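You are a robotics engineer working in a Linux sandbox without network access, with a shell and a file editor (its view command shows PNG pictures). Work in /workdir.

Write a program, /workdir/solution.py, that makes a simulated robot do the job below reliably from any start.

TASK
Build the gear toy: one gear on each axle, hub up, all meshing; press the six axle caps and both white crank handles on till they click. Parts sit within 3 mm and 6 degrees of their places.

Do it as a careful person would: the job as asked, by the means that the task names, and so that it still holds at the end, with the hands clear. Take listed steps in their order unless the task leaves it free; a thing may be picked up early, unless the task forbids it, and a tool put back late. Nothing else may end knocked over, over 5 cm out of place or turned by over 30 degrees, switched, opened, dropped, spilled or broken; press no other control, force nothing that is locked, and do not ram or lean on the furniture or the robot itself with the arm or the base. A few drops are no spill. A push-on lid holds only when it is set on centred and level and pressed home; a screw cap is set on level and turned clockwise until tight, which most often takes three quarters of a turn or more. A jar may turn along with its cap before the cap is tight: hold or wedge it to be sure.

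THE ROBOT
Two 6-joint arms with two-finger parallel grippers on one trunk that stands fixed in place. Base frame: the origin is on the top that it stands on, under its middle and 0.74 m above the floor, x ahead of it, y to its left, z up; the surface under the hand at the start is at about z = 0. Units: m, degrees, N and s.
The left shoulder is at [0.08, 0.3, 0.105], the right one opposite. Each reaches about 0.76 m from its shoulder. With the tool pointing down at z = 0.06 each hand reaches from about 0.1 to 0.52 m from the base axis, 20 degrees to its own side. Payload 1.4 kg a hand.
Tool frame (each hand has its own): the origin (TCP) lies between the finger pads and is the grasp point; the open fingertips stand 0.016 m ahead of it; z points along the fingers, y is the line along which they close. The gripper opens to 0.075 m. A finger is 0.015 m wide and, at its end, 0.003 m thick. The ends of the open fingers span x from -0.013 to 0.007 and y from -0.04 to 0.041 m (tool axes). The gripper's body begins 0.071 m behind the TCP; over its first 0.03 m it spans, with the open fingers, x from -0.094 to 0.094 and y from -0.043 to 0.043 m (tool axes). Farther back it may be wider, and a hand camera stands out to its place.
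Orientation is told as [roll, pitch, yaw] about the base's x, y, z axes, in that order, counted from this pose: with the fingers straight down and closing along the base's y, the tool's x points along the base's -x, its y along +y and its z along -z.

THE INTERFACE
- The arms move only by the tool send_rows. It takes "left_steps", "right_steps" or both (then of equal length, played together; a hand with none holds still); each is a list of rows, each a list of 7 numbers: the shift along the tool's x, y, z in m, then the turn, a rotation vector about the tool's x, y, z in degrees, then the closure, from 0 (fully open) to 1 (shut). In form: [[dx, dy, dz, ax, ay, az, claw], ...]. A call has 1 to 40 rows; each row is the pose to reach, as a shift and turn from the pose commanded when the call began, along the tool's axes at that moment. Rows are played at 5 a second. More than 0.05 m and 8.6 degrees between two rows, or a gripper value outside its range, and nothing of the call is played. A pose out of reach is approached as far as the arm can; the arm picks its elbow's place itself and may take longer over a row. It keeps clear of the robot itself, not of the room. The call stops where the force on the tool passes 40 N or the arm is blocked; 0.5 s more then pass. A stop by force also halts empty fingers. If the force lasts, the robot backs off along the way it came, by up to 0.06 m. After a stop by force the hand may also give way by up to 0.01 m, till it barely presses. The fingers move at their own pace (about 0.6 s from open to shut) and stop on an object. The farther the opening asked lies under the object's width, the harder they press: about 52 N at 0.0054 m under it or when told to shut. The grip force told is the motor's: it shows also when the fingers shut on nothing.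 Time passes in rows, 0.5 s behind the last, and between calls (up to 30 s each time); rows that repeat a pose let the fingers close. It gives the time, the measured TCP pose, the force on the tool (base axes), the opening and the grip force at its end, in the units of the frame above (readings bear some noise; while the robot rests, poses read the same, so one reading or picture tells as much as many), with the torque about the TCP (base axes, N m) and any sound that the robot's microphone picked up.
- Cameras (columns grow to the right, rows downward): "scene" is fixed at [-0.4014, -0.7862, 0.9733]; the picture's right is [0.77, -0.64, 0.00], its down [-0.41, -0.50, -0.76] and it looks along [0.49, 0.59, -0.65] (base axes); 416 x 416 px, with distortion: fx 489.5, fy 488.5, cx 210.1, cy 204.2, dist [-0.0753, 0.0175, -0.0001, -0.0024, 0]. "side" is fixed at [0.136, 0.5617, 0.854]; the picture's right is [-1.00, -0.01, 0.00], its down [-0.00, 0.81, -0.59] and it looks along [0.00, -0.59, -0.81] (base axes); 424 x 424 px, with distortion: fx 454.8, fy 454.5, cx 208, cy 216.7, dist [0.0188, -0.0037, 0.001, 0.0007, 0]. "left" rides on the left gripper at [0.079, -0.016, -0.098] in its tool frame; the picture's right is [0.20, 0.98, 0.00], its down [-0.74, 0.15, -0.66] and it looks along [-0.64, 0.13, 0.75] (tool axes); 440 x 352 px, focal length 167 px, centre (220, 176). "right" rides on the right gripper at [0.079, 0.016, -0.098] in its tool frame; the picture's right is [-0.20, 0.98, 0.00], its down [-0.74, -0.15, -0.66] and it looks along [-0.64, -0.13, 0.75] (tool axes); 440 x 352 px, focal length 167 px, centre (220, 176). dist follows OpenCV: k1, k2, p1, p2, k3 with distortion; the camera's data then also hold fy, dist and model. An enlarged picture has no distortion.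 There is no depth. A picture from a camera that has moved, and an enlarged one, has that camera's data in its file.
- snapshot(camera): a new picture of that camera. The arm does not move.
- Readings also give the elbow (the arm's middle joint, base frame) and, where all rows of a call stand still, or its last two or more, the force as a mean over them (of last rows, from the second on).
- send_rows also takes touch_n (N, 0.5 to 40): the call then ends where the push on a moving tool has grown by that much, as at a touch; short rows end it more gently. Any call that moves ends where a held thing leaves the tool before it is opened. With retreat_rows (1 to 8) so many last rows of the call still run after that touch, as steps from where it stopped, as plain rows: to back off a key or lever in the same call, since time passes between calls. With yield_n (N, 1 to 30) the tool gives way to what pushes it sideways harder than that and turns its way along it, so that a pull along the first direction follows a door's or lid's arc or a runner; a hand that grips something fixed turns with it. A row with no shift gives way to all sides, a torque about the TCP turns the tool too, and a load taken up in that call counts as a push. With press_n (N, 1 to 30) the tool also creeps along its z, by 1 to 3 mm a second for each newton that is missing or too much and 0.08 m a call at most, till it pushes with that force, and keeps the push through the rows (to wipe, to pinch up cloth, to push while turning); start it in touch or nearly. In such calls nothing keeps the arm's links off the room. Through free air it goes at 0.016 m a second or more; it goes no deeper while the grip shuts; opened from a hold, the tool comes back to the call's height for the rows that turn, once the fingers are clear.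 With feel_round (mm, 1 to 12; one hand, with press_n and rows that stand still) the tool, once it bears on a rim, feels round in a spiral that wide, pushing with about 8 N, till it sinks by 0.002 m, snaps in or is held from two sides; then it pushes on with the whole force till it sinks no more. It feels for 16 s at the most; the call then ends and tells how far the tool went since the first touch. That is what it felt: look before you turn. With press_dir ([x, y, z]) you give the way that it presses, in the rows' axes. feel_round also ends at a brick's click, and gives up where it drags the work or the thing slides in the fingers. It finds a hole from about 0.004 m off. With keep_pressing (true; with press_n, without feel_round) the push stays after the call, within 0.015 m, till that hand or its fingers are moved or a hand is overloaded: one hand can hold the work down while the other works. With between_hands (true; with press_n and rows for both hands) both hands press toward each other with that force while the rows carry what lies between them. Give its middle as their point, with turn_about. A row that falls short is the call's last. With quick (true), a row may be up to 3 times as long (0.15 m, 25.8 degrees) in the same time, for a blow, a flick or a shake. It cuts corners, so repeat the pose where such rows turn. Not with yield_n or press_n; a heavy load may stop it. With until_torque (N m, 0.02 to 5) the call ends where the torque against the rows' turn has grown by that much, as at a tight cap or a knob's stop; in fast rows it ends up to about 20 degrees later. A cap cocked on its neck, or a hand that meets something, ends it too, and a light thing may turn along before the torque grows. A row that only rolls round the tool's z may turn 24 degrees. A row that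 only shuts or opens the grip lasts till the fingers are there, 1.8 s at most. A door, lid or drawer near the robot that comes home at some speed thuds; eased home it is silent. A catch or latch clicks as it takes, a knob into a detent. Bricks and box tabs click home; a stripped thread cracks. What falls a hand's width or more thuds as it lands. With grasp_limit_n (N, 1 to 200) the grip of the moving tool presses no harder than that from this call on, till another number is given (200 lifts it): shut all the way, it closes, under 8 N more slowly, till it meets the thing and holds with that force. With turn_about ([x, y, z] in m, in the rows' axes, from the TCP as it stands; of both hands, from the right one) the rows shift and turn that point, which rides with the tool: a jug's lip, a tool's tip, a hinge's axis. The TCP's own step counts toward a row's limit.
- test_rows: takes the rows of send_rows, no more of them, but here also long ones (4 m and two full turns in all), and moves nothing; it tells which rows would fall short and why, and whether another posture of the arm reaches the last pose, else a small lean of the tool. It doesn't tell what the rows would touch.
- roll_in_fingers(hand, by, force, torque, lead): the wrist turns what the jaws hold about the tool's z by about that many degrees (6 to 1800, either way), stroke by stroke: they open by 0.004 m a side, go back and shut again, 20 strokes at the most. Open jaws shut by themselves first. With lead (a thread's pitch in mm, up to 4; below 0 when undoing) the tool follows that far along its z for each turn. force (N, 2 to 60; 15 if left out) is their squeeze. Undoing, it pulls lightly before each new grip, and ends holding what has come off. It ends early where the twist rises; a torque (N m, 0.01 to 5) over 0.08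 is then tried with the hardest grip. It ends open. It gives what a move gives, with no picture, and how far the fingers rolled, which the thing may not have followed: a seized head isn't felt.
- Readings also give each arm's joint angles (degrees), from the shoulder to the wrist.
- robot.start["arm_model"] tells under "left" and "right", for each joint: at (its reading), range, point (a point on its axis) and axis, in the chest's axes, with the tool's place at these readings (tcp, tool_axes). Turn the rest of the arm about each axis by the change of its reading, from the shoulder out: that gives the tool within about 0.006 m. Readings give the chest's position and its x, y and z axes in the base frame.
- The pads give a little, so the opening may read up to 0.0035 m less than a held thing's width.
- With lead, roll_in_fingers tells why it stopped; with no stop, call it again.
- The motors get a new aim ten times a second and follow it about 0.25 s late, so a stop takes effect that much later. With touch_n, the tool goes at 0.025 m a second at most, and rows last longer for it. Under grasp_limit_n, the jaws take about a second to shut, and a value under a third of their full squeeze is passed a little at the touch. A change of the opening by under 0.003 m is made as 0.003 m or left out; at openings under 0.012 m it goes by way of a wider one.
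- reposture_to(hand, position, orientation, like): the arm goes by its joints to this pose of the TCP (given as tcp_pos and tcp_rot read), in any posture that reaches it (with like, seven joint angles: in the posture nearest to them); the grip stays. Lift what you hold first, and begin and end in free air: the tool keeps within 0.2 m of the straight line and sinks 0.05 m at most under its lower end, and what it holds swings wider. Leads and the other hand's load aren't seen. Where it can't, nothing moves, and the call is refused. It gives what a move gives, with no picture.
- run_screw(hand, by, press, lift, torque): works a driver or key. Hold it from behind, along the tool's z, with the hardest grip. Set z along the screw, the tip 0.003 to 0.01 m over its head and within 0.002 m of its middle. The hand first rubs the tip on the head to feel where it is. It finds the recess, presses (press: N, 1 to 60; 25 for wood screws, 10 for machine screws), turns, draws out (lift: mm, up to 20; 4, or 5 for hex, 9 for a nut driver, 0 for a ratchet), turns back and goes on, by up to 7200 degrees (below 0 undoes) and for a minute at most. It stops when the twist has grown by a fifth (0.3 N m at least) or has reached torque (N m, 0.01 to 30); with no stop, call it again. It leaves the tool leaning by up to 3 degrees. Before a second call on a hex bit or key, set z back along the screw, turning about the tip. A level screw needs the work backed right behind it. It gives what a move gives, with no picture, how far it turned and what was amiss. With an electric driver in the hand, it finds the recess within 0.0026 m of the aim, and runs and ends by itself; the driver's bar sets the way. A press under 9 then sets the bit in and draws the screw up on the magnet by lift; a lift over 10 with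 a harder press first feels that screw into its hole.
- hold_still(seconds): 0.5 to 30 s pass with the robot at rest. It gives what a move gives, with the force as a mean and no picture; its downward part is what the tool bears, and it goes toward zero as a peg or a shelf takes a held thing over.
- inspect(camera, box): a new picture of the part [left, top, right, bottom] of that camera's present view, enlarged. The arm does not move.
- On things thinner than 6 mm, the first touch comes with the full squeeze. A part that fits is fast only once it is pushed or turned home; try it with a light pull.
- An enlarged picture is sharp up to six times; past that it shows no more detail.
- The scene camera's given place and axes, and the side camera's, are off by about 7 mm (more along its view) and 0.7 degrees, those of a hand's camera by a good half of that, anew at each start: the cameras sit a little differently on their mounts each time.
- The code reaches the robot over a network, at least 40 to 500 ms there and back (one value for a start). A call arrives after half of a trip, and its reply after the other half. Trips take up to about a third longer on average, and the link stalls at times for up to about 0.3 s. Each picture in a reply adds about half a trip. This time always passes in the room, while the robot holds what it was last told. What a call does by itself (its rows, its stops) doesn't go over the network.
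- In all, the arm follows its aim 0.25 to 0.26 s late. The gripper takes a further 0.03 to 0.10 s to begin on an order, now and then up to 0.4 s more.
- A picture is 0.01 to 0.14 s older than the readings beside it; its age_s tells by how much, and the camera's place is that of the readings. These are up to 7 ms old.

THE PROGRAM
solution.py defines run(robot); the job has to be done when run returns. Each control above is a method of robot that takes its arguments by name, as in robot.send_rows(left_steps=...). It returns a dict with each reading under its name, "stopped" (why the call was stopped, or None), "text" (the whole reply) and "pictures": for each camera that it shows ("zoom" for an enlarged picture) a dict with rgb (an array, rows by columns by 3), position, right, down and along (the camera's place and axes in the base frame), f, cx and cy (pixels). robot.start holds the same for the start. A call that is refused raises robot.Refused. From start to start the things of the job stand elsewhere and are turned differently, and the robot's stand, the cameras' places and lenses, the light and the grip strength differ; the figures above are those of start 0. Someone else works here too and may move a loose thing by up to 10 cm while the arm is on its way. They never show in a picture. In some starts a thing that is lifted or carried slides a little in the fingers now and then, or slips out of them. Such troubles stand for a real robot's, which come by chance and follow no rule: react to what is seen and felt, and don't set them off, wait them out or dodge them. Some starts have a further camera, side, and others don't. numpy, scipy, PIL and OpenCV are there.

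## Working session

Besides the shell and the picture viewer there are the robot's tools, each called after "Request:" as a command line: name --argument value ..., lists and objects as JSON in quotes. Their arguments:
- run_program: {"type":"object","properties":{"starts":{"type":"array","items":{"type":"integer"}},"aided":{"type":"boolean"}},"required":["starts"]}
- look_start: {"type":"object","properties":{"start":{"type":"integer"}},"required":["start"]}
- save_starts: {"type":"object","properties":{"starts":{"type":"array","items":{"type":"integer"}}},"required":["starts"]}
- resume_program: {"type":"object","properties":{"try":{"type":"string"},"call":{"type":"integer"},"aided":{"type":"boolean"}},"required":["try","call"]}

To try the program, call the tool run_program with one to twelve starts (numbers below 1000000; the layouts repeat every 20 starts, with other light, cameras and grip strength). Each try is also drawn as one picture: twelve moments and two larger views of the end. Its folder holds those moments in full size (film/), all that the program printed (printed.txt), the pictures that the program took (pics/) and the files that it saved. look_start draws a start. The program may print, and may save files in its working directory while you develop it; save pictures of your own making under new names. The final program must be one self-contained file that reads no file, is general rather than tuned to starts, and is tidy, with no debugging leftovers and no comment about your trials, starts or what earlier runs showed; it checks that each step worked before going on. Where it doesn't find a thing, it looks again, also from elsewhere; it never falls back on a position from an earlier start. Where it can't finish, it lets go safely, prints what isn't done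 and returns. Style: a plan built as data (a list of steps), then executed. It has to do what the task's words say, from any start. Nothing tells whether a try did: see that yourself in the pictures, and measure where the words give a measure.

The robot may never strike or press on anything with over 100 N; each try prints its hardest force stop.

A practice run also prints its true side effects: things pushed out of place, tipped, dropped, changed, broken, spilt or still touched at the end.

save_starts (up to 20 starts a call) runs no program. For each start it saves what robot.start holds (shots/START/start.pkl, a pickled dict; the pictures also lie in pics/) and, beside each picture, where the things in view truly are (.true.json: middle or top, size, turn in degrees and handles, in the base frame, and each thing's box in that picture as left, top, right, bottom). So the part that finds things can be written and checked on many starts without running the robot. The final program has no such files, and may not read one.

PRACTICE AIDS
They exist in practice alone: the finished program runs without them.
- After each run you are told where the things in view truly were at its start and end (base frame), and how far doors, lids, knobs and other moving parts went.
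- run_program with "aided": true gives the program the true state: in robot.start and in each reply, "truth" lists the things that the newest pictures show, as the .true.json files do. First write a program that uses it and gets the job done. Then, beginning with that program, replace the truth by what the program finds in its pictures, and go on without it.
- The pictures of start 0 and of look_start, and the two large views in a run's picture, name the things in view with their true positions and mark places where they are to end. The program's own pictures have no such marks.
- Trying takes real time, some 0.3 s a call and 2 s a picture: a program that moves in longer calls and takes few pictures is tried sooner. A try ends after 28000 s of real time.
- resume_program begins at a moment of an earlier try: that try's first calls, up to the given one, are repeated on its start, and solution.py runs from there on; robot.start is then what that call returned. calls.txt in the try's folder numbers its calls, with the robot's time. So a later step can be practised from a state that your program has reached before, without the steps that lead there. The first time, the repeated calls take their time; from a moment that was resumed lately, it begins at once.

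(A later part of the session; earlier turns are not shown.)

```bash
cd /workdir; cat src/d_vision.py src/g_find.py
```

```text
# ---------------------------------------------------------------- fitting shapes to pictures

OPPONENT_COLOURS = np.array([[1 / 3, 1 / 3, 1 / 3], [0.7, -0.7, 0.0], [0.4, 0.4, -0.8]], np.float32)
DIRECTIONS = 8


@dataclass
class Colour:
    hue: float
    tolerance: float
    palest: float
    richest: float = 2.0

    def share_in(self, hsv):
        hue, saturation, value = np.moveaxis(hsv, -1, 0)
        inside = np.minimum(saturation - self.palest, self.richest - saturation)
        return (np.abs(wrapped(hue - self.hue, 360)) <= self.tolerance) * np.clip(inside / 0.08 + 0.5, 0, 1) * (value > 0.06)


class View:
    """A picture, and the place of its camera."""

    def __init__(self, picture, camera):
        self.rgb = np.asarray(picture["rgb"])
        self.f = float(picture["f"])
        self.centre = np.array([picture["cx"], picture["cy"]], float) - 0.5
        self.camera = camera
        self.size = np.array(self.rgb.shape[1::-1])
        self.covered = np.zeros(self.rgb.shape[:2], np.uint8)
        self.tones = cv2.GaussianBlur(self.rgb.astype(np.float32) @ OPPONENT_COLOURS.T, (0, 0), 0.7)
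        self.grain = 1.5 * float(np.median(np.linalg.norm(self.tones[::3, 2:] - self.tones[::3, :-2], axis=2))) / 2

    @property
    def eye(self):
        return self.camera[:3, 3]

    def project(self, points):
        local = apply(inverse(self.camera), points)
        depth = np.maximum(local[..., 2], 1e-3)
        return self.centre + self.f * local[..., :2] / depth[..., None], depth

    def rays(self, pixels):
        flat = (np.asarray(pixels, float) - self.centre) / self.f
        return unit(np.concatenate([flat, np.ones_like(flat[..., :1])], -1) @ self.camera[:3, :3].T)

    def on_plane(self, pixels, height):
        rays = self.rays(pixels)
        return self.eye + rays * ((height - self.eye[2]) / np.minimum(rays[..., 2], -1e-3))[..., None]

    def cover(self, hulls):
        """Marks the picture as hidden behind these convex bodies."""
        mask = np.zeros_like(self.covered)
        for corners in hulls:
            pixels = np.round(np.clip(self.project(corners)[0], -9000, 9000)).astype(np.int32)
            cv2.fillConvexPoly(mask, cv2.convexHull(pixels), 1)
        self.covered |= cv2.dilate(mask, np.ones((7, 7), np.uint8))

    def uncovered(self):
        view = copy.copy(self)
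        view.covered = np.zeros_like(self.covered)
        return view

    def shows(self, pixels, margin=2):
        inside = ((pixels >= margin) & (pixels <= self.size - 1 - margin)).all(-1)
        column, row = np.moveaxis(np.clip(np.round(pixels), 0, self.size - 1).astype(int), -1, 0)
        return inside & (self.covered[row, column] == 0)

    def sample(self, pixels):
        grid = pixels.reshape(-1, pixels.shape[-2], 2).astype(np.float32)
        values = cv2.remap(self.tones, grid, None, cv2.INTER_LINEAR, borderMode=cv2.BORDER_REPLICATE)
        return values.reshape(*pixels.shape[:-1], 3)

    def shows_colour(self, points, colour):
        """The share of these points at which the picture has the colour."""
        pixels = self.project(points)[0]
        column, row = np.round(pixels[self.shows(pixels)]).astype(int).T
        if not len(row):
            return 0.0
        rgb = cv2.blur(self.rgb, (3, 3))[None, row, column].astype(np.float32) / 255
        return colour.share_in(cv2.cvtColor(rgb, cv2.COLOR_RGB2HSV)).mean()

    def edges_across(self, pixels, normals, reach, keep=3):
        """The clearest edges on the line through each pixel: their offsets, and their clearness from 0 to 1."""
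        stride = max(1.0, reach / 12)
        offsets = np.arange(-np.ceil(reach / stride) - 2, np.ceil(reach / stride) + 3) * stride
        line = pixels[:, None] + normals[:, None] * offsets[:, None]
        aside = 1.3 * normals[:, None, ::-1] * [1, -1]
        left, right = self.sample(line - aside), self.sample(line + aside)
        tones = (left + right + self.sample(line)) / 3
        change = np.linalg.norm(tones[:, 2:] - tones[:, :-2], axis=2) / 2
        lengthwise = np.linalg.norm(left - right, axis=2)[:, 2:-2] / 2.6 * stride
        before, peak, after = change[:, :-2], change[:, 1:-1], change[:, 2:]
        floor = 1.3 * self.grain + 0.012 * tones[:, 2:-2, 0] + lengthwise
        clear = peak ** 2 / (peak ** 2 + floor ** 2) * ((peak > before) & (peak >= after))
        fine = 0.5 * (before - after) / np.minimum(before - 2 * peak + after, -1e-6)
        best = np.argsort(-clear * peak, axis=1)[:, :keep]
        found = np.take_along_axis(offsets[2:-2] + np.clip(fine, -0.5, 0.5) * stride, best, 1)
        peak = np.take_along_axis(peak, best, 1)
        return found, np.take_along_axis(clear, best, 1) * (peak / np.maximum(peak[:, :1], 1e-6)).clip(0, 1) ** 0.5


def edge_clearness(tones, grain):
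    """For each of a few directions, how clearly an edge runs across it near each pixel, from 0 to 1."""
    dx, dy = cv2.Sobel(tones, -1, 1, 0) / 8, cv2.Sobel(tones, -1, 0, 1) / 8
    maps = []
    for c, s, _ in level(np.arange(DIRECTIONS) * np.pi / DIRECTIONS).astype(np.float32):
        across, lengthwise = np.linalg.norm(c * dx + s * dy, axis=2), np.linalg.norm(c * dy - s * dx, axis=2)
        floor = grain + 0.015 * tones[..., 0] + 1.5 * lengthwise
        clear = across ** 2 / (across ** 2 + floor ** 2 + 1e-6) * (across > 0.75 * cv2.dilate(across, None))
        maps.append(cv2.GaussianBlur(cv2.dilate(clear, None), (0, 0), 0.8))
    return np.float32(maps)


class EdgeMap:
    """A square cut from a view at a given number of m to the pixel, for trying shapes at every place in it."""

    UNKNOWN = np.float32(0.4)

    def __init__(self, view, point, reach, resolution):
        middle, depth = view.project(point)
        scale = min(depth / view.f / resolution, 1.5)
        half = int(reach * view.f / depth * scale) + 2
        warp, size = np.c_[np.eye(2) * scale, half - middle * scale], (2 * half + 1, 2 * half + 1)
        rgb = cv2.GaussianBlur(view.rgb, (0, 0), max(0.45 / scale - 0.3, 0.01))
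        cx, cy = warp @ [*view.centre, 1] + 0.5
        rgb = cv2.warpAffine(rgb, warp, size, borderMode=cv2.BORDER_REPLICATE)
        self.view = View(dict(rgb=rgb, f=view.f * scale, cx=cx, cy=cy), view.camera)
        self.view.covered = cv2.warpAffine(view.covered, warp, size, flags=cv2.INTER_NEAREST, borderValue=1)
        self.maps = np.where(self.view.covered, self.UNKNOWN, edge_clearness(self.view.tones, view.grain * min(scale, 1)))

    def best_shift(self, shape, T, error, others=()):
        """How well the shape matches at its best place within the error, and the shift there in pixels."""
        seen = trace(shape, T, self.view, others)
        reach = int(error * self.view.f / self.view.project(T[:3, 3])[1]) + 1
        padded = np.pad(self.maps, ((0, 0), (reach, reach), (reach, reach)), constant_values=self.UNKNOWN)
        windows = np.lib.stride_tricks.sliding_window_view(padded, (2 * reach + 1, 2 * reach + 1), (1, 2))
        direction = np.round(np.arctan2(*seen.normals.T[::-1]) * DIRECTIONS / np.pi).astype(int) % DIRECTIONS
        column, row = np.round(seen.pixels).astype(int).T
        scores = np.tensordot(seen.weights.astype(np.float32), windows[direction, row, column] - 0.45, 1)
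        return float(scores.max()), np.array(np.unravel_index(scores.argmax(), scores.shape))[::-1] - reach


@dataclass
class Trace:
    """The visible edges of a shape in one view."""
    index: np.ndarray
    points: np.ndarray
    pixels: np.ndarray
    normals: np.ndarray
    weights: np.ndarray


def trace(shape, T, view, others=()):
    eye = apply(inverse(T), view.eye)
    points, tangents, lengths, weights = shape.contours(eye)
    index = np.flatnonzero(weights > 0)
    pixels, depth = view.project(apply(T, points[index]))
    index = index[view.shows(pixels) & (depth > 0.02)]
    index = index[~shape.hides(points[index], eye, -0.2 * MM)]
    for other, place in others:
        into = inverse(place)
        index = index[~other.hides(apply(into @ T, points[index]), apply(into, view.eye), 0.4 * MM)]
    pixels = view.project(apply(T, points[index]))[0]
    along = view.project(apply(T, points[index] + tangents[index] * lengths[index, None]))[0] - pixels
    spacing = np.linalg.norm(along, axis=1)
    return Trace(index, points[index], pixels, unit(along)[:, ::-1] * [1, -1], weights[index] * np.minimum(spacing / 3, 1))


@dataclass
class Fit:
    """A pose found in pictures. support is the number of edge samples that agree, share their part of all."""
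    pose: np.ndarray
    support: float = 0.0
    share: float = 0.0
    information: np.ndarray = field(default_factory=lambda: np.zeros((6, 6)))

    @property
    def position(self):
        return self.pose[:3, 3]

    @property
    def axis(self):
        return self.pose[:3, 2]


def spread(shift, turn, axes=np.eye(3)):
    """The information of a guess that is off by about so many mm and degrees, along and about the axes."""
    weights = 1 / np.r_[np.broadcast_to(shift, 3) * MM, np.broadcast_to(turn, 3) * DEG] ** 2
    both = np.kron(np.eye(2), axes)
    return both * weights @ both.T


def fit(shape, guess, views, doubt, reaches=(12, 6, 3), others=(), anchor=None):
    """Moves a shape until its edges lie on those of the pictures, held by doubt toward the anchor."""
    T, anchor = guess, guess if anchor is None else anchor
    result = Fit(T)
    for reach in reaches:
        matches = []
        for view in views:
            seen = trace(shape, T, view, others)
            if len(seen.index):
                matches.append((view, seen, *view.edges_across(seen.pixels, seen.normals, reach)))
        if not matches:
            return Fit(T)
        for slack in reach * np.array([0.8, 0.55, 0.4, 0.3]):
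            information, pull, support, total = np.zeros((6, 6)), np.zeros(6), 0.0, 0.0
            for view, seen, offsets, clear in matches:
                world = apply(T, seen.points)
                pixels, depth = view.project(world)
                misses = offsets - ((pixels - seen.pixels) * seen.normals).sum(1)[:, None]
                trust = clear * np.exp(-0.5 * (misses / slack) ** 2)
                pick = np.arange(len(world)), trust.argmax(1)
                weights = trust[pick] * seen.weights
                lens = np.c_[view.f * seen.normals, -((pixels - view.centre) * seen.normals).sum(1)]
                gradient = lens @ view.camera[:3, :3].T / depth[:, None]
                J = np.c_[gradient, np.cross(world - T[:3, 3], gradient)]
                information += J.T @ (J * weights[:, None]) / slack ** 2
                pull += J.T @ (weights * misses[pick]) / slack ** 2
                support, total = support + weights.sum(), total + seen.weights.sum()
            step = np.linalg.solve(information + doubt, pull + doubt @ difference(anchor, T))
            T = nudged(T, step)
            result = Fit(T, support, support / max(total, 1e-9), information)
    return result


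def merit(found):
    """Edges that agree count for a fit, edges that the picture lacks against it."""
    return found.support * (1 - 0.4 / max(found.share, 0.01))


def shaken(shape, found, views, doubt, shift, good, others=()):
    """Frees a fit from the wrong edges, by starting it anew from all around, till its share is good."""
    for _ in range(3):
        if not 0.25 < found.share < good:
            break
        guesses = [shifted(found.pose, shift * unit(way)) for way in itertools.product((-1, 0, 1), repeat=3) if np.abs(way).sum() % 2]
        best = max((fit(shape, guess, views, doubt, (7, 5, 3), others) for guess in guesses), key=merit)
        if merit(best) < merit(found) + 1:
            break
        found = best
    return found


class Plan:
    """A view redrawn as seen from above, as if all it shows lay at one height."""

    STEP = 1.2 * MM

    def __init__(self, view, height, low, high):
        x, y = np.meshgrid(*(np.arange(a, b, self.STEP) for a, b in zip(low, high)), indexing="ij")
        self.points = np.stack([x, y, np.full_like(x, height)], -1)
        pixels, depth = view.project(self.points)
        steepness = (view.eye[2] - height) / np.linalg.norm(view.eye - self.points, axis=2)
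        self.shown = view.shows(pixels) & (depth > 0.03) & (steepness > 0.35)
        smooth = cv2.GaussianBlur(view.rgb.astype(np.float32) / 255, (0, 0), 0.8)
        self.rgb = cv2.remap(smooth, pixels.astype(np.float32), None, cv2.INTER_LINEAR, borderMode=cv2.BORDER_REPLICATE)
        self.grain = view.grain
        self.hsv = cv2.cvtColor(self.rgb, cv2.COLOR_RGB2HSV)

    def mean(self, values, inner, outer):
        """The mean over a ring around each point; what is not shown counts half as nought."""
        reach = int(outer / self.STEP) + 1
        radius = np.hypot(*np.mgrid[-reach:reach + 1, -reach:reach + 1]) * self.STEP
        ring = ((radius >= inner) & (radius <= outer)).astype(np.float32)
        total, shown = (cv2.filter2D(np.float32(v), -1, ring / ring.sum()) for v in (values * self.shown, self.shown))
        return total / (0.5 + 0.5 * shown)

    def roundness(self, radius):
        """How much of a circle around each point runs along edges."""
        maps = edge_clearness(255 * self.rgb @ OPPONENT_COLOURS.T, 0.7 * self.grain) * self.shown
        shifts = np.round(level(np.arange(2 * DIRECTIONS) * np.pi / DIRECTIONS) * radius / self.STEP).astype(int)
        return np.mean([np.roll(maps[k % DIRECTIONS], (dy, dx), (0, 1)) for k, (dx, dy, _) in enumerate(shifts)], axis=0)

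    def peaks(self, score, least, apart, count):
        """The places of the highest scores."""
        score, found = score * self.shown, []
        while len(found) < count and score.max() > least:
            found.append(self.points[np.unravel_index(score.argmax(), score.shape)])
            score = score * (np.linalg.norm(self.points - found[-1], axis=2) > apart)
        return found


# ---------------------------------------------------------------- finding things in pictures

BENCH_LOW, BENCH_HIGH = (-0.06, -0.68), (0.76, 0.68)


def bench_plan(view, height):
    """The view from above, cut down to the part of the bench that it shows."""
    border = np.array(list(itertools.product(*(np.linspace(0, side, 5) for side in view.size))))
    seen = view.on_plane(border, height)[:, :2]
    low, high = np.maximum(seen.min(0), BENCH_LOW), np.minimum(seen.max(0), BENCH_HIGH)
    return Plan(view, height, low, np.maximum(high, low + 0.02))


def base_guesses(marks):
    """Poses of the base that put axles on the most marks. A mark is a point and the axles it may belong to."""
    guesses = []
    for (a, firsts), (b, seconds) in itertools.permutations(marks, 2):
        for i, j in itertools.product(firsts, seconds):
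            scale = np.linalg.norm((b - a)[:2]) / max(np.linalg.norm(AXLES[j] - AXLES[i]), 1e-9)
            if i < j and 0.7 < scale < 1.4:
                R = rot(Z * (heading(b - a) - heading(AXLES[j] - AXLES[i])))
                places = a + scale * (AXLES - AXLES[i]) @ R.T
                misses = [np.linalg.norm((places[list(mine)] - p)[:, :2], axis=1).min() for p, mine in marks]
                middle = (a + b) / 2 - R @ (AXLES[i] + AXLES[j]) / 2
                guesses.append((np.exp(-(np.array(misses) / 0.012) ** 2).sum(), pose(R, [*middle[:2], BOARD_LEVEL])))
    distinct = []
    for _, T in sorted(guesses, key=lambda guess: -guess[0]):
        if len(distinct) < 12 and all(np.abs(apply(T, AXLES) - apply(other, AXLES)).max() > 0.02 for other in distinct):
            distinct.append(T)
    return distinct


def brass_places(view):
    plan = bench_plan(view, BOARD_LEVEL + 6 * MM)
    brass = BRASS.share_in(plan.hsv)
    return plan.peaks(plan.mean(brass, 0, 7 * MM) - plan.mean(brass, 11 * MM, 17 * MM), 0.2, 0.028, 10)


def likely_places(kind, plan):
    """Where the middle of such a part may be."""
    colour = kind.colour.share_in(plan.hsv)
    if kind.teeth:
        score = plan.mean(colour, 0, 0.7 * kind.radius) - plan.mean(colour, 1.25 * kind.radius, 1.6 * kind.radius)
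        return plan.peaks(plan.mean(score, 0, 0.4 * kind.radius), 0.4, 1.5 * kind.radius, 3)
    if kind is HANDLE:
        return plan.peaks(plan.mean(colour, 0, 20 * MM) - 1.5 * plan.mean(colour, 32 * MM, 42 * MM), 0.12, 0.025, 5)
    return plan.peaks(plan.roundness(kind.radius - 0.5 * MM) * (plan.mean(colour, 0, 7 * MM) > 0.6), 0.4, 0.014, 8)


def resting_turns(kind):
    """The ways in which such a part may lie."""
    if kind.teeth:
        leanings = [np.eye(3)] + [rot(level(azimuth) * 17 * DEG) for azimuth in np.arange(8) * np.pi / 4]
        return [R @ rot(Z * 2 * np.pi * k / 5 / kind.teeth) for R in leanings for k in range(5)]
    tilts = {0: 1, 75: 24, 89: 24, 104: 24} if kind is HANDLE else {0: 1, 20: 6, 40: 10, 90: 14, 113: 14, 160: 6, 180: 1}
    return [rot(Z * 2 * np.pi * k / count) @ rot(Y * tilt * DEG) for tilt, count in tilts.items() for k in range(count)]


def reaches_for(view, point, error):
    """Search widths in pixels that narrow down from an error in m."""
    widest = np.clip(error * view.f / np.linalg.norm(point - view.eye), 4, 40)
    return np.geomspace(widest, 3, 2 + int(np.log(widest / 3) / 0.5))


def recognise(kind, view, point, error, others=(), turns=None, tries=4):
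    """The best pose for such a part with its middle within the error of the point."""
    resolution, doubt = kind.size / 65, spread((8, 8, 6), 15)
    edges = EdgeMap(view, point, 0.7 * kind.size + error, resolution)
    across = rot_between(Z, unit(view.eye - point))
    trials = []
    for R in resting_turns(kind) if turns is None else turns:
        T = pose(R, point - R[:, 2] * kind.height / 2)
        score, shift = edges.best_shift(kind.shape, T, error, others)
        ray = edges.view.rays(edges.view.project(point)[0] + shift)
        normal = Z if ray[2] < -0.4 else across[:, 2]
        trials.append((score, shifted(T, view.eye + ray * ((point - view.eye) @ normal) / (ray @ normal) - point)))
    reaches = reaches_for(view, point, 3.5 * resolution)
    likeliest = {0, *np.argsort([-score for score, _ in trials])[:tries]}
    fits = [fit(kind.shape, trials[k][1], [view], doubt, reaches, others) for k in likeliest]
    best = max(fits, key=merit).pose
    best = with_pin_found(kind, best, view, others) if kind.crank else best
    return fit(kind.shape, best, [view], doubt, (6, 4, 3), others)


def with_pin_found(kind, T, view, others=()):
    """The gear's pose, turned by whole teeth if the picture shows its crank pin elsewhere."""
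    def evidence(k):
        place = T @ pose(rot(Z * 2 * np.pi * k / kind.teeth))
        seen = trace(PIN_SHAPE, place, view, [(HUB_SHAPE, place), *others])
        if not len(seen.index):
            return 0.0
        offsets, clear = view.edges_across(seen.pixels, seen.normals, 3)
        brass = view.shows_colour(apply(place, [(*PIN_AT, z) for z in (15, 17, 19, 21)] * np.full(3, MM)), BRASS)
        return ((clear * np.exp(-0.5 * (offsets / 1.5) ** 2)).max(1) - 0.45 + 0.3 * brass) @ seen.weights

    return T @ pose(rot(Z * 2 * np.pi * max(range(kind.teeth), key=evidence) / kind.teeth))


def laid_flat(found, view, others):
    """A handle's slant is hard to see: it is taken to lie flat unless that fits clearly worse."""
    if abs(found.axis[2]) > 0.35:
        return found
    R = rot_between(found.axis, unit(unit(found.axis * [1, 1, 0]) + Z * 0.025))
    flat = fit(HANDLE.shape, turned(found.pose, R, HANDLE.middle(found.pose)), [view], spread(6, (0.05, 0.05, 15)), (9, 6, 4, 3), others)
    note("  flat", found.share, merit(found), found.axis[2], flat.share, merit(flat), flat.axis[2], level=2)  #dev
    return flat if merit(flat) > 0.85 * merit(found) else found


def is_convincing(kind, found, view, leniency=0.0):
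    least = (0.62 if kind is HANDLE else 0.53) - leniency
    core = kind.middle(found.pose) + 0.5 * (apply(found.pose, kind.outline) - kind.middle(found.pose))
    return found.share > least and found.support > 12 and view.shows_colour(core, kind.colour) > 0.5


def find_mat(views):
    """The mat's pose: first where a darker rectangle of its size fits best, then by its edges."""
    total, count = 0, 0
    for view in views:
        plan = Plan(view, MAT_TOP, BENCH_LOW, BENCH_HIGH)
        shade = cv2.GaussianBlur(np.log(plan.hsv[..., 2] + 0.03), (0, 0), 1.5)
        shown = cv2.erode(np.uint8(plan.shown), None, iterations=4)
        total, count = total + np.clip(np.gradient(shade), -0.04, 0.04) * shown, count + shown
    slopes = np.float32(total / np.maximum(count, 1))
    points, normals, _ = closed_outline(rounded_rectangle(*MAT_SIZE), 3)
    trials = []
    for R in (rot(Z * yaw) for yaw in np.arange(-12, 13, 1.5) * DEG):
        cells = np.round(points @ R[:2, :2].T * MM / Plan.STEP).astype(int)
        reach = np.abs(cells).max(0)
        score = 0
        for slope, weights in zip(slopes, (normals @ R[:2, :2].T).T):
            kernel = np.zeros(2 * reach + 1, np.float32)
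            kernel[tuple((cells + reach).T)] = weights
            score = score + cv2.filter2D(slope, -1, kernel, borderType=cv2.BORDER_CONSTANT)
        trials.append((score.max(), pose(R, plan.points[np.unravel_index(score.argmax(), score.shape)])))
    return fit(MAT_SHAPE, max(trials, key=lambda trial: trial[0])[1], views, spread((5, 5, 1), (0.2, 0.2, 1)), (8, 5, 3))
```

```bash
cd /workdir; cat src/h_bench.py src/i_plan.py
```

```text
# ---------------------------------------------------------------- what is where

@dataclass(frozen=True)
class Step:
    """A part of this kind is to sit on this axle, or on the crank pin of this axle's gear."""
    kind: Kind
    axle: int

    def __str__(self):
        return f"{self.kind.name} at axle {self.axle + 1}"


@dataclass(eq=False)
class Part:
    kind: Kind
    pose: np.ndarray

    @property
    def middle(self):
        return self.kind.middle(self.pose)

    @property
    def outline(self):
        return apply(self.pose, self.kind.outline)

    def prisms(self):
        return [(self.pose @ pose(p=(x, y, 0)), 0, 0, *sizes) for x, y, *sizes in self.kind.bodies]


def slab(T, size):
    """The prism that reaches down from a rounded rectangle."""
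    length, width, radius = np.array(size) * MM
    return T, length / 2 - radius, width / 2 - radius, radius, -1, 0


class Solids:
    """Prisms with rounded corners: (pose, half length, half width, radius, bottom, top)."""

    def __init__(self, prisms):
        self.prisms = prisms
        self.frames = np.float32([inverse(prism[0])[:3] for prism in prisms])
        self.sizes = np.float32([prism[1:] for prism in prisms]).T[..., None]
        self.tops = np.array([prism[0][2, 3] + prism[5] for prism in prisms])

    def distances(self, points):
        """From each prism to each point; negative inside."""
        x, y, z = np.moveaxis(self.frames @ np.float32(np.c_[points, np.ones(len(points))].T), 1, 0)
        half_x, half_y, radius, bottom, top = self.sizes

        def corner(a, b):
            return np.sqrt(np.maximum(a, 0) ** 2 + np.maximum(b, 0) ** 2) + np.minimum(np.maximum(a, b), 0)

        return corner(corner(np.abs(x) - half_x, np.abs(y) - half_y) - radius, np.maximum(bottom - z, z - top))

    def near(self, point, reach):
        return Solids([prism for prism, distance in zip(self.prisms, self.distances([point])[:, 0]) if distance < reach])


class Bench:
    """The toy, the mat and the loose parts, as last seen."""

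    POLE_RADIUS, SHOULDER_RADIUS = 0.055, 0.055

    def __init__(self, arms):
        self.arms = arms
        self.base = self.mat = None
        self.loose = []
        self.mounted = {}  # each finished step, and its part's pose on the base

    # -- the toy

    def toy_shape(self):
        shape = Shape().add(BASE_SHAPE, np.zeros(3))
        for axle in AXLES:
            shape.add(AXLE_SHAPE, axle)
        for step, T in self.mounted.items():
            if step.kind.teeth:
                shape.add(HUB_SHAPE, T[:3, 3]).solid(step.kind.radius / MM, 0, WASHER_TOP + DISC_TOP, T[:2, 3] / MM)
            else:
                shape.add(step.kind.shape, T[:3, 3])
        return shape

    def neighbours(self, axle):
        return [step for step in self.mounted if step.kind.teeth and abs(step.axle - axle) == 1]

    def bearing_on(self, step):
        """The mounted gears whose turn the step's seat depends on."""
        return self.neighbours(step.axle) if step.kind.teeth else [Step(TRAIN[step.axle], step.axle)] * (step.kind is HANDLE)

    def seat(self, step):
        """The pose in which the step's part belongs. A gear has its teeth in the gaps of its neighbour."""
        axle = AXLES[step.axle]
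        if step.kind is CAP:
            return self.base @ pose(p=axle + Z * CAP_SEAT * MM)
        if step.kind is HANDLE:
            return self.base @ self.mounted[Step(TRAIN[step.axle], step.axle)] @ pose(p=np.r_[PIN_AT, HANDLE_SEAT] * MM)
        yaw = 0.0
        for other in self.neighbours(step.axle):
            line = heading(axle - AXLES[other.axle])
            phase = (heading(self.mounted[other][:3, 0]) - line) * other.kind.teeth
            yaw = line + np.pi + (np.pi - wrapped(phase)) / step.kind.teeth
        return self.base @ pose(rot(Z * yaw), axle + Z * WASHER_TOP * MM)

    def mounted_parts(self):
        return [Part(step.kind, self.base @ T) for step, T in self.mounted.items()]

    # -- what is in the way

    def floors(self):
        """The table, the mat and the board."""
        slabs = [(np.eye(4), (4000, 4000, 0)), (self.mat, MAT_SIZE), (self.base, BOARD_SIZE)]
        return [slab(T, size) for T, size in slabs if T is not None]

    def obstacles(self, without=None):
        prisms = self.floors() + [(np.eye(4), 0, 0, self.POLE_RADIUS, 0, 1)]
        prisms += [(pose(p=arm.linkage.foot), 0, 0, self.SHOULDER_RADIUS, -1, 0.09) for arm in self.arms]
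        if self.base is not None:
            prisms += [(self.base @ pose(p=axle), 0, 0, AXLE_RADIUS * MM, 0, AXLE_TOP * MM) for axle in AXLES]
        for part in self.loose + self.mounted_parts():
            prisms += part.prisms() if part is not without else []
        return prisms

    def screens(self, point, without=None):
        """What may hide a thing at the point."""
        parts = [part for part in self.loose if part is not without and np.linalg.norm(part.middle - point) < 0.1]
        return [(part.kind.shape, part.pose) for part in parts] + [(self.toy_shape(), self.base)]

    def resting(self, part):
        """The part, moved up or down till it touches what it lies on."""
        floors, lifts = Solids(self.floors()), np.arange(-6, 6.1, 0.25) * MM
        outline = part.outline
        free = [lift for lift in lifts if floors.distances(outline + Z * lift).min() > -0.3 * MM]
        lift = free[0] if free and free[0] > lifts[0] else 0.0
        return Part(part.kind, shifted(part.pose, Z * lift))

    def way_out(self, part):
        """How far a part has to go straight up to be free: off an axle, if it hangs on one."""
        tips = apply(self.base, AXLES + Z * AXLE_TOP * MM)
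        near = np.linalg.norm((tips - part.middle)[:, :2], axis=1) < part.kind.size / 2 + 5 * MM
        return max([15 * MM, *(tips[near, 2] - part.outline[:, 2].min() + 8 * MM)])

    def surface_point(self, view, point, height):
        """Where the line of sight to a point comes within this height of a surface."""
        ray = unit(point - view.eye)
        line = view.eye + ray * ((np.arange(45, -1, -1) * MM + height - view.eye[2]) / min(ray[2], -0.1))[:, None]
        discs = [part.prisms()[0] for part in self.mounted_parts() if part.kind.teeth]
        return line[np.argmax(Solids(self.floors() + discs).distances(line - Z * height).min(0) < 0.5 * MM)]


# ---------------------------------------------------------------- choosing grasps and routes

RELAY_COST = 4.0
REST = (-15, 0.25, 0.16, 12)  # where an idle hand waits: degrees toward the other arm, reach, height and tilt
OPENINGS = ((8 * MM, 0.0), (4.5 * MM, 1.0))  # the play between the open fingers and the part, and its cost


@dataclass
class Grasp:
    cost: float = np.inf
    arm: Arm = None
    tool: np.ndarray = None
    gap: float = OPEN
    site: object = None


@functools.cache
def gripper_model(gap):
    """Points of the gripper, and the room that each needs: the more, the farther it is from the fingertips."""
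    points = gripper_points(gap)
    return points, 0.05 * np.maximum(np.linalg.norm(points - FINGERTIP, axis=1) - 0.025, 0)


@functools.cache
def holds_for(kind):
    """Tool poses in the part's frame that differ by more than a turn under which the part looks the same."""
    best, lowest, farthest = kind.grip
    phases = np.linspace(0, 2 * np.pi / kind.teeth, 36 // kind.teeth, endpoint=False) if kind.teeth else [0.0]
    holds = []
    for tilt in (np.arange(-30, 50, 7.5) if kind.teeth else np.arange(-180, 180, 7.5)) * DEG:
        R, along, across = rot(-Y * tilt) @ TOOL_DOWN, np.cos(tilt), max(abs(np.sin(tilt)), 1e-3)
        passing = min(farthest, (kind.width / 2 - FINGERTIP_HALF_WIDTH * abs(along)) / across)
        height = max(best, lowest + passing * along + FINGERTIP_HALF_WIDTH * across)
        for level_of_pads in (height, 14 * MM) if kind is HANDLE and across > 0.85 else (height,):
            holds += list(axis_turns(phases) @ pose(R, Z * level_of_pads - R @ (FINGERTIP - Z * passing)))
    return holds


@functools.cache
def spins_for(kind):
    return axis_turns(np.linspace(0, 2 * np.pi, kind.teeth or 36, endpoint=False))


def squared(kind, T):
    """The same pose of a round part, with its y axis level."""
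    if kind.teeth:
        return T
    across = unit(np.cross(Z, T[:3, 2])) if abs(T[2, 2]) < 0.99 else unit(np.cross(T[:3, 2], X))
    return pose(np.c_[np.cross(across, T[:3, 2]), across, T[:3, 2]], T[:3, 3])


def posture_costs(arm, tools, rise):
    """How awkward these tool poses are for the arm, which also has to hover above them."""
    q = arm.joints(tools)
    margin = np.minimum(arm.linkage.margin(q), arm.linkage.margin(arm.joints(shifted(tools, Z * rise))))
    tilt = np.arctan2(-tools[:, 2, 0], -tools[:, 2, 2])
    costs = (np.exp(-np.maximum(margin, 0) / (6 * DEG)) * 2 + ((tilt - 5 * DEG) / (30 * DEG)) ** 2
             + (q[:, 4] / (50 * DEG)) ** 2 + (q[:, 5] / (120 * DEG)) ** 2)
    for T in arm.shunned:
        alike = np.einsum("nij,ij->n", tools[:, :3, :3], T[:3, :3]) > 1 + 2 * np.cos(14 * DEG)
        costs += 8 * alike * (np.linalg.norm(tools[:, :3, 3] - T[:3, 3], axis=1) < 0.025)
    wrist = (tools[:, :3, 3] - 0.17 * tools[:, :3, 2] - 0.044 * tools[:, :3, 0])[:, None, :2]
    links = wrist + (arm.linkage.foot[:2] - wrist) * np.linspace(0, 0.8, 9)[:, None]
    clear = np.linalg.norm(links, axis=2).min(1) > Bench.POLE_RADIUS + 0.045
    clear &= np.linalg.norm(tools[:, :2, 3] - arm.around_shoulder(*REST[:2], 0)[:2] * [1, -1], axis=1) > 0.17
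    return np.where((margin > 3 * DEG) & clear & (tools[:, 2, 2] < -0.4), costs, np.inf)


class Site:
    """A pose of a part at which it is to be taken or left, with what stands around it."""

    def __init__(self, part, obstacles, seat=False):
        self.kind, self.pose, self.seat = part.kind, squared(part.kind, part.pose), seat
        self.solids = Solids(obstacles).near(part.middle, 0.22)
        self.beside = self.solids.tops > part.outline[:, 2].min() + 2.5 * MM
        self.rise = 0.045 if part.kind.teeth else 0.025

    def crowding(self, tool, gap):
        """The cost of coming close to things. As a last resort a finger may nudge what stands beside the part."""
        points, room = gripper_model(gap)
        clearances = (self.solids.distances(apply(tool, points)) - room).min(1)
        if (clearances < np.where(self.beside, -4 * MM, -0.8 * MM)).any():
            return np.inf
        return 2 * (np.maximum(1 - clearances[self.beside] / (3 * MM), 0) ** 2).sum() + 8 * (clearances.min() < -0.8 * MM)

    def awkwardness(self, arm, tools, places):
        """At a seat, a slanted wrist is too soft to press, and a crank pin has to stay within reach."""
        costs = posture_costs(arm, tools, self.rise) * (1.5 if self.seat else 0.7)
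        if self.seat and not self.kind.teeth:
            costs += np.maximum(np.arccos(np.clip(-tools[:, 2, 2], -1, 1)) / (6 * DEG) - 4, 0) ** 2
        if self.seat and self.kind.crank:
            pins = places @ np.r_[PIN_AT, 0, 1 / MM] * MM
            reach = np.hypot(pins[:, 0] - arm.linkage.foot[0], np.abs(pins[:, 1]) - abs(arm.linkage.foot[1]))
            costs += (np.maximum(reach, 0.45) - max(reach.min(), 0.45)) / 0.015
        return costs

    def grasp(self, arm, hold, near=None, spare=0.0):
        """The best grasp with this hold, if possible near some joint angles. It may end so much too high."""
        places = self.pose @ spins_for(self.kind)
        tools = places @ hold
        costs, best = self.awkwardness(arm, tools, places), Grasp()
        if near is not None:
            costs += np.minimum(np.abs(arm.joints(tools) - near).max(1) / (10 * DEG), 1.5)
        for k, (play, extra) in itertools.product(np.argsort(costs)[:14], OPENINGS):
            if costs[k] + extra + 0.25 < best.cost:
                cost = costs[k] + extra + self.crowding(shifted(tools[k], Z * spare), self.kind.width + play)
                best = Grasp(cost, arm, tools[k], self.kind.width + play, self) if cost < best.cost else best
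        return best

    def costs(self, arms):
        """For each arm and hold, the cost of its best grasp."""
        return np.array([[self.grasp(arm, hold).cost for hold in holds_for(self.kind)] for arm in arms])


def cheapest(options):
    """Of these grasps, each with what it costs afterward, the best."""
    return min(options, key=lambda option: option[0].cost + option[1], default=[Grasp()])[0]


def pick_site(bench, part):
    part_at_rest = bench.resting(part)
    return Site(part_at_rest, bench.obstacles(without=part) + part_at_rest.prisms())


def seat_site(bench, step):
    return Site(Part(step.kind, bench.seat(step)), bench.obstacles(), seat=True)


def free_spots(bench, part, count=7):
    """Roomy places on the mat or the table, far apart."""
    radius = part.kind.size / 2
    grid = np.array(list(itertools.product(np.arange(0.12, 0.55, 0.012), np.arange(-0.3, 0.3, 0.012), [0.0])))
    solids = Solids(bench.obstacles(without=part))
    to_mat = solids.distances(grid)[1]
    grid[to_mat < 0, 2] = MAT_TOP
    room = solids.distances(grid + Z * 5 * MM)[2:].min(0)
    edge = np.abs(Solids([(*bench.floors()[1][:4], -1, 1)]).distances(grid)[0])
    score = np.minimum(np.minimum(room - radius, 0.05), 3 * (edge - radius)) - 0.03 * np.hypot(grid[:, 0] - 0.3, grid[:, 1])
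    score[(room < radius + 8 * MM) | (edge < radius + 3 * MM)] = -np.inf
    spots = []
    while len(spots) < count and np.isfinite(score.max()):
        spots.append(grid[score.argmax()])
        score[np.linalg.norm(grid - spots[-1], axis=1) < 0.09] = -np.inf
    return spots


def site_at(bench, part, spot, R):
    """The site where the part, turned like this, touches a spot."""
    kind = part.kind
    there = Part(kind, pose(R, spot - R[:, 2] * [1, 1, 0] * kind.height / 2 - Z * (kind.outline @ R[2]).min()))
    return Site(there, bench.obstacles(without=part) + (there.prisms()[:1] if kind.teeth else []))


def layovers(bench, part):
    """Ways to put a part down for a new grasp: the site where it is let go, and the one where it comes to lie."""
    tilts = [(0, 0)]
    if part.pose[2, 2] < 0.5:
        tilts += {HANDLE: [(89, 89)], CAP: [(32, 0), (110, 110)]}.get(part.kind, [])
    found = []
    for spot, (left_at, lies_at) in itertools.product(free_spots(bench, part), tilts):
        for azimuth in np.linspace(0, 2 * np.pi, 8 if left_at else 1, endpoint=False):
            left = site_at(bench, part, spot, rot(Z * azimuth) @ rot(Y * left_at * DEG))
            found.append((left, left if left_at == lies_at else site_at(bench, part, spot, rot(Y * lies_at * DEG))))
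    return found


@dataclass
class Route:
    """Which part an arm is to take, and where it may leave it."""
    part: Part
    arm: Arm
    onward: np.ndarray  # for each hold, the cost of the way from there
    stops: list  # the seat and the layovers, each with the cost of the way from there


def best_route(bench, parts, step):
    """The cheapest way to get one of these parts to the step's seat."""
    seat = seat_site(bench, step)
    stops, seating = [(seat, 0.0)], seat.costs(bench.arms)
    picking = {part: pick_site(bench, part).costs(bench.arms) for part in parts}
    part, onward = min(parts, key=lambda p: (picking[p] + seating).min()), seating
    handiest = min(parts, key=lambda p: picking[p].min() - 3 * p.pose[2, 2])
    if (picking[part] + seating).min() > RELAY_COST + picking[handiest].min() + seating.min() + 0.5:
        ways = layovers(bench, handiest)
        tables = {site: site.costs(bench.arms) for site in set(itertools.chain(*ways))}
        leaving, taking = (np.array([tables[way[k]] for way in ways]).reshape(-1, *seating.shape) for k in range(2))
        for _ in range(3):
            remaining = (taking + onward).min((1, 2)) + RELAY_COST
            onward = np.minimum(seating, (leaving + remaining[:, None, None]).min(0, initial=np.inf))
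        stops += [(way[0], cost) for way, cost in zip(ways, remaining) if np.isfinite(cost)]
        part = min(parts, key=lambda p: (picking[p] + (onward if p is handiest else seating)).min())
        onward = onward if part is handiest else seating
    costs = (picking[part] + onward).min(1)
    note("route", step, costs, "direct", (picking[part] + seating).min(1), "from", part.middle / MM, part.pose[:3, 2])  #dev
    if not np.isfinite(costs.min()):
        raise Trouble(f"no grasp gets the {step.kind.name} to its place")
    return Route(part, bench.arms[costs.argmin()], onward[costs.argmin()], stops)
```

```bash
cd /workdir; cat src/j_scout.py
```

```text
# ---------------------------------------------------------------- getting about and looking

LIFT = -np.eye(6)[1]  # the turn of the shoulder that raises the hand
# Where the hand goes to search the bench: degrees toward the other arm, reach, height and tilt.
LOOKOUTS = [(-12, 0.40, 0.19, 16), (35, 0.40, 0.17, 16), (62, 0.30, 0.14, 5), (72, 0.21, 0.13, 0),
            (25, 0.22, 0.135, 0), (-20, 0.24, 0.15, 3)]
FURTHER_LOOKOUTS = [(50, 0.46, 0.17, 30), (12, 0.47, 0.17, 30), (10, 0.33, 0.15, 5), (45, 0.29, 0.14, 0), (-32, 0.36, 0.2, 15)]


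def in_sight(distance):
    """The point of the tool's frame that lies so far in front of the camera, clear of the fingers."""
    return np.array([0.079 - 0.25 * distance, 0, 0.96 * distance - 0.098])


class Scout:
    """Moves the arms over the bench and keeps the picture of it up to date."""

    def __init__(self, bench):
        self.bench, self.arms = bench, bench.arms
        self.busy = None  # the arm that is not at rest
        self.unfound = {}  # of each kind, how many parts the last search left missing

    # -- getting about

    @staticmethod
    def posture(arm, inward, reach, height, tilt):
        return arm.joints(arm.aimed(arm.around_shoulder(inward, reach, height), tilt * DEG))

    def park(self):
        if self.busy:
            self.travel(self.busy, self.posture(self.busy, *REST))
            self.busy = None

    def travel(self, arm, goal):
        """Goes to these joint angles, at a height that clears the toy wherever it stands."""
        if self.busy is not arm:
            self.park()
        self.busy = arm
        points = gripper_model(round(arm.gap, 3))[0]
        points = np.vstack([points, arm.load.outline]) if arm.load else points
        top = max([BOARD_LEVEL + AXLE_TOP * MM] + [part.outline[:, 2].max() for part in self.bench.mounted_parts()])
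        solids = Solids(self.bench.obstacles() + [slab(pose(p=Z * (top + 5 * MM)), (4000, 4000, 0))])

        def raised(q):
            return next(q + LIFT * lift for lift in np.arange(61) * DEG
                        if apply(arm.place(q + LIFT * lift), points)[:, 2].min() > top + 16 * MM or lift > 1)

        def clear(stations):
            return all(solids.distances(apply(arm.place(q), points)).min() > 10 * MM
                       for a, b in zip(stations, stations[1:])
                       for q in np.linspace(a, b, 2 + int(np.abs((b - a) * [3, 3, 2, 1.5, 1.5, 0.7]).max() / 0.15)))

        ends = np.array([raised(arm.goal), raised(goal)])
        for lift, via in itertools.product(np.arange(0, 36, 3) * DEG, range(3)):
            start, end = ends + LIFT * lift
            stations = [start, start, [start, np.r_[end[0], start[1:]], np.r_[start[0], end[1:]]][via], end, end]
            if clear(stations) and arm.allows(arm.through(*stations, goal)):
                if arm.adrift:
                    arm.move(start)
                    arm.anchor()
                arm.move(*stations, goal, pace=0.6 if arm.load else 0.9)
                return
        raise Trouble(f"the {arm.name} arm finds no free way")

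    def go_look(self, arm, point):
        """Brings the camera near a point."""
        postures = [arm.joints(arm.aimed(point, tilt * DEG, 0, in_sight(0.19))) for tilt in (12, 20, 28, 36, 44)]
        self.travel(arm, next((q for q in postures if arm.linkage.margin(q) > 5 * DEG), postures[-1]))

    # -- calibration

    def viewpoints(self, arm, point, count):
        """Postures that look at a point and differ as much as they can, in a handy order."""
        choices = []
        for distance, tilt, spin, aside in itertools.product((0.2, 0.25), (0, 12, 25, 38), range(-70, 71, 35), (-0.05, 0.05)):
            T = arm.aimed(point + Y * aside, tilt * DEG, spin * DEG, in_sight(distance))
            if T[2, 3] > 0.105 and arm.linkage.margin(arm.joints(T)) > 4 * DEG:
                choices.append(arm.joints(T))
        chosen = [min(choices, key=lambda q: np.abs(q - arm.q).max())]
        while len(chosen) < min(count, len(choices)):
            chosen.append(max(choices, key=lambda q: np.linalg.norm((q - chosen) * [3, 2, 2, 1, 1.5, 0.6], axis=1).min()))
        tour = [chosen.pop(0)]
        while chosen:
            tour.append(chosen.pop(np.abs(chosen - tour[-1]).max(1).argmin()))
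        return tour

    def sightings_of_base(self, arm):
        """From several postures: the joint angles, and the tool's pose on the base as the camera sees it."""
        sightings = []
        self.locate_base(arm)
        for q in self.viewpoints(arm, self.bench.base[:3, 3], 7):
            arm.move(q)
            view = arm.look()
            found = self.find_base(view)
            if found.share > 0.6:
                views = [view, arm.look(found.position, 2)]
                self.bench.base = fit(self.bench.toy_shape(), found.pose, views, spread(20, 6), (4, 3, 2)).pose
                sightings.append((arm, arm.q, inverse(self.bench.base) @ arm.tool))
            note("  sighting", arm.name, found.share, found.position / MM, heading(found.pose[:3, 0]) / DEG, level=2)  #dev
        return sightings

    def explain(self, sightings):
        """Sets the arms' errors and the base's pose that best explain the sightings. Tells how far off each remains."""
        flat = pose(rot(Z * heading(self.bench.base[:3, 0])), [*self.bench.base[:2, 3], BOARD_LEVEL])
        noise = np.array([0.6 * MM, 0.6 * MM, 0.35 * MM, 0.1 * DEG, 0.1 * DEG, 0.17 * DEG])

        def misses(x):
            for arm, errors in zip(self.arms, x[6:].reshape(2, -1)):
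                arm.set_errors(errors * Arm.ERROR_SPREAD)
            self.bench.base = nudged(flat, x[:6] * [0.1, 0.1, 1.5 * MM, 0.4 * DEG, 0.4 * DEG, 1])
            return np.r_[x, np.ravel([difference(arm.place(q), self.bench.base @ T) / noise for arm, q, T in sightings])]

        unknowns = 6 + 2 * len(Arm.ERROR_SPREAD)
        solution = least_squares(misses, np.zeros(unknowns), loss="soft_l1", f_scale=2.5).x
        return np.sqrt((misses(solution)[unknowns:].reshape(-1, 6) ** 2).mean(1))

    def calibrate(self):
        """Measures where the cameras and hands truly are, with the toy's base as the target."""
        for arm in self.arms:
            arm.anchor()
            for tilt in (12, 25, 0):
                arm.move(self.posture(arm, *REST[:3], tilt))
                if arm.find_mount():
                    break
        for _ in range(3):
            sightings = []
            for arm in self.arms:
                arm.set_errors(np.zeros(len(Arm.ERROR_SPREAD)))
                sightings += self.sightings_of_base(arm)
                self.park()
            misses = self.explain(sightings)
            note("calibration", misses, self.bench.base[:3, 3] / MM, self.bench.base[:3, 2] / DEG)  #dev
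            good = [sighting for sighting, miss in zip(sightings, misses) if miss < 3]
            if min(sum(sighting[0] is arm for sighting in good) for arm in self.arms) >= 5 and len(good) > len(sightings) - 3:
                self.explain(good)
                return
        raise Trouble("the hands' cameras do not agree on where the toy's base is")

    # -- the toy

    def find_base(self, view):
        """The base's pose in a wide view, from its axles and the gears on them."""
        bench, shape = self.bench, self.bench.toy_shape()
        gears = [step for step in bench.mounted if step.kind.teeth]
        marks = [(point, range(len(gears), len(AXLES))) for point in brass_places(view) if len(gears) < len(AXLES) - 1]
        if gears:
            plan = bench_plan(view, BOARD_LEVEL + DISC_TOP * MM)
            marks += [(point, [step.axle]) for step in gears for point in likely_places(step.kind, plan)]

        def best(guesses):
            fits = [fit(shape, guess, [view], spread(20, 6), (24, 16, 10, 6, 4, 3)) for guess in guesses]
            return max(fits, key=lambda found: found.support, default=Fit(np.eye(4)))

        found = best(base_guesses(marks) + ([] if bench.base is None else [bench.base]))
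        guesses = found.pose @ axis_turns([0] if gears else [0, np.pi])
        return max((shaken(shape, best([guess]), [view], spread(20, 6), 9 * MM, 0.7) for guess in guesses), key=merit)

    def locate_base(self, arm):
        """Finds the base wherever it stands."""
        for x, y, distance in ((0.38, 0, 0.27), (0.36, 0.1, 0.27), (0.36, -0.08, 0.24), (0.45, 0, 0.25), (0.3, 0, 0.25)):
            self.travel(arm, arm.joints(arm.aimed(np.array([x, y * arm.side, BOARD_LEVEL]), 24 * DEG, 0, in_sight(distance))))
            view = arm.look()
            found = self.find_base(view)
            note("locate base", found.share, found.support, found.position / MM, heading(found.pose[:3, 0]) / DEG)  #dev
            if found.share > 0.55 and found.support > 60:
                views = [view, arm.look(found.position, 2)]
                self.bench.base = fit(self.bench.toy_shape(), found.pose, views, spread(20, 6), (4, 3, 2)).pose
                return
        raise Trouble("the toy's base is not to be seen")

    def check_base(self, arm, close):
        """Refines the base's pose from where the arm is, with the help of a close view. Gives both views."""
        bench, shape = self.bench, self.bench.toy_shape()
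        views = [arm.look((apply(arm.tool, Z * 0.03) + bench.base[:3, 3]) / 2, 1.6), close]
        doubt = spread((4, 4, 2), (0.5, 0.5, 1))
        found = shaken(shape, fit(shape, bench.base, views[:1], doubt, (14, 9, 6, 4)), views[:1], doubt, 5 * MM, 0.62)
        note("  base", found.share, found.support, difference(found.pose, bench.base) / [MM, MM, MM, DEG, DEG, DEG], level=2)  #dev
        if found.share < 0.5:
            keep("base_lost", views, shape, found.pose)  #dev
            return None
        bench.base = fit(shape, found.pose, views, doubt, (5, 3, 2), anchor=bench.base).pose
        keep("base", views, shape, bench.base)  #dev
        return views

    def check_mounted(self, step, views):
        """Refines the turn of a mounted part, and tells how high above its seat it is; None if it does not show there."""
        bench, kind = self.bench, step.kind
        T = bench.base @ bench.mounted[step]
        others = [(other.kind.shape, bench.base @ place) for other, place in bench.mounted.items() if other != step]
        doubt = spread((0.4, 0.4, 3), (1, 1, 10))
        turns = np.arange(-2, 3) * 2 * np.pi / 5 / kind.teeth if kind.teeth else [0.0]
        found = max((fit(kind.shape, guess, views, doubt, (9, 6, 4, 3), others) for guess in T @ axis_turns(turns)), key=merit)
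        note("  mounted", kind.name, found.share, found.support, difference(found.pose, T) / [MM, MM, MM, DEG, DEG, DEG], level=2)  #dev
        keep("mounted%d" % step.axle, views, kind.shape, found.pose)  #dev
        if found.share < 0.4:
            return None
        yaw = heading((inverse(bench.base) @ found.pose)[:3, 0])
        bench.mounted[step] = pose(rot(Z * yaw), bench.mounted[step][:3, 3])
        return (found.position - T[:3, 3]) @ T[:3, 2]

    def is_seated(self, arm, step):
        """Whether a mounted part shows on its seat, from here or else from farther off."""
        for again in (False, True):
            middle = step.kind.middle(self.bench.base @ self.bench.mounted[step])
            if again:
                self.go_look(arm, middle)
            views = self.check_base(arm, arm.look_closely(middle, 0.55 * step.kind.size + 8 * MM))
            height = self.check_mounted(step, views) if views else None
            if height is not None and height < 2.5 * MM:
                return True
        return False

    # -- loose parts

    def examine(self, arm, kind, point, error, without=None):
        """The pose of such a part near the point, from a close look; None if there is none."""
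        others = self.bench.screens(point, without)
        view = arm.look_closely(point, 0.55 * kind.size + error)
        found = recognise(kind, view, point, error, others)
        if found.share < 0.3:
            keep("none", [view], kind.shape, found.pose)  #dev
            return None
        middle = kind.middle(found.pose)
        if np.linalg.norm(middle - point) > 4 * MM or found.share < 0.55:
            view = arm.look_closely(middle, 0.6 * kind.size + 4 * MM)
            found = max(fit(kind.shape, found.pose, [view], spread(6, 15), (8, 5, 3), others),
                        recognise(kind, view, middle, 6 * MM, others), key=merit)
        if found.share > 0.42:
            found = shaken(kind.shape, found, [view], spread(6, 15), 2 * MM, 0.66, others)
        found = laid_flat(found, view, others) if kind is HANDLE else found
        keep("examine", [view], kind.shape, found.pose)  #dev
        note("  examine", kind.name, found.share, kind.middle(found.pose) / MM, found.axis, level=2)  #dev
        return found.pose if is_convincing(kind, found, view) else None

    def missing(self, kind):
        count = 1 if kind.teeth else len(AXLES) if kind is CAP else sum(gear.crank for gear in GEARS)
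        return count - sum(part.kind is kind for part in self.bench.loose + self.bench.mounted_parts())

    def is_known(self, kind, point):
        return any(np.linalg.norm((part.middle - point) * [1, 1, 0.3]) < (1 if part.kind is kind else 0.6) * max(part.kind.radius, 0.016)
                   for part in self.bench.loose + self.bench.mounted_parts())

    def look_around(self, arm, kinds):
        """Adds the missing parts that the arm sees from where it is. Gives its views."""
        wide = arm.look()
        views = [arm.look(wide.eye + wide.rays(wide.size * [share, 0.25]), 2) for share in (0.25, 0.5, 0.75)]
        for view in views:
            plans = {height: bench_plan(view, MAT_TOP + height) for height in (3 * MM, 11 * MM)}
            for kind in kinds:
                for point in likely_places(kind, plans[11 * MM if kind.teeth else 3 * MM]) if self.missing(kind) else ():
                    point = self.bench.surface_point(view, point, (12 if kind.teeth else 7) * MM)
                    if not self.missing(kind) or self.is_known(kind, point):
                        continue
                    found = recognise(kind, view, point, (10 if kind is CAP else 20) * MM, tries=2)
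                    if not self.is_known(kind, kind.middle(found.pose)) and is_convincing(kind, found, view, 0.23):
                        T = self.examine(arm, kind, kind.middle(found.pose), 8 * MM)
                        if T is not None and not self.is_known(kind, kind.middle(T)):
                            self.bench.loose.append(Part(kind, T))
                            note("found", kind.name, kind.middle(T) / MM, T[:3, 2])  #dev
        return views

    def survey(self):
        """Finds the mat and all the parts."""
        views = []
        for arm, lookout in itertools.product(self.arms[::-1], LOOKOUTS):
            self.travel(arm, self.posture(arm, *lookout))
            views += self.look_around(arm, GEARS + [HANDLE, CAP])
        mat = find_mat(views)
        note("mat", mat.share, mat.position / MM, heading(mat.pose[:3, 0]) / DEG)  #dev
        self.bench.mat = pose(rot(Z * heading(mat.pose[:3, 0])), [*mat.position[:2], MAT_TOP])

    def parts_of(self, kind):
        """The loose parts of a kind, after a search for any that has gone missing."""
        def known():
            return [part for part in self.bench.loose if part.kind is kind]

        if self.missing(kind) > self.unfound.get(kind, 0) or not known():
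            arms = sorted(self.arms, key=lambda arm: arm is not self.busy)
            postures = [(arm, self.posture(arm, *lookout))
                        for lookouts in (LOOKOUTS, FURTHER_LOOKOUTS) for arm in arms for lookout in lookouts]
            if self.busy and self.busy.tool[2, 3] < 0.15:
                postures.insert(0, (self.busy, self.busy.goal + LIFT * 8 * DEG))
            for arm, q in postures:
                if self.missing(kind):
                    with contextlib.suppress(Trouble):
                        self.travel(arm, q)
                        self.look_around(arm, [kind])
            self.unfound[kind] = self.missing(kind)
        if not known():
            raise Trouble(f"no {kind.name} is to be seen")
        return known()

    def check_load(self, arm, doubt=((1, 0.5, 1), (1, 2, 1)), also=None):
        """Measures how the part sits in the fingers. Gives the view, which may also show some point."""
        kind = arm.load.kind
        if not kind.fills(arm.gap):
            raise Trouble(f"the {kind.name} is not in the fingers")
        middle = apply(arm.tool, arm.load.middle)
        toward = np.zeros(3) if also is None else unit(also - middle) * 8 * MM
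        close = arm.look_closely(middle + toward, 0.55 * kind.size + 2 * MM + np.linalg.norm(toward))
        view, tool = close.uncovered(), arm.tool
        T, others = tool @ arm.load.pose, [(Hulls(finger_pieces(arm.gap)), tool), *self.bench.screens(middle)]
        found = fit(kind.shape, T, [view], spread(*doubt, tool[:3, :3]), (14, 9, 6, 4, 3), others)
        if found.share < 0.55:
            turns = [rot(tool[:3, 1] * angle) @ T[:3, :3] for angle in np.arange(-40, 41, 5) * DEG]
            found = max(found, recognise(kind, view, kind.middle(T), 10 * MM, others, turns), key=merit)
        keep("load", [view], kind.shape, found.pose)  #dev
        note("  load", found.share, found.support, arm.gap / MM, difference(inverse(tool) @ found.pose, arm.load.pose) / [MM, MM, MM, DEG, DEG, DEG], level=2)  #dev
        if found.share < 0.35:
            raise Trouble(f"the {kind.name} does not show in the fingers")
        arm.load.pose = inverse(tool) @ found.pose
        return close
```

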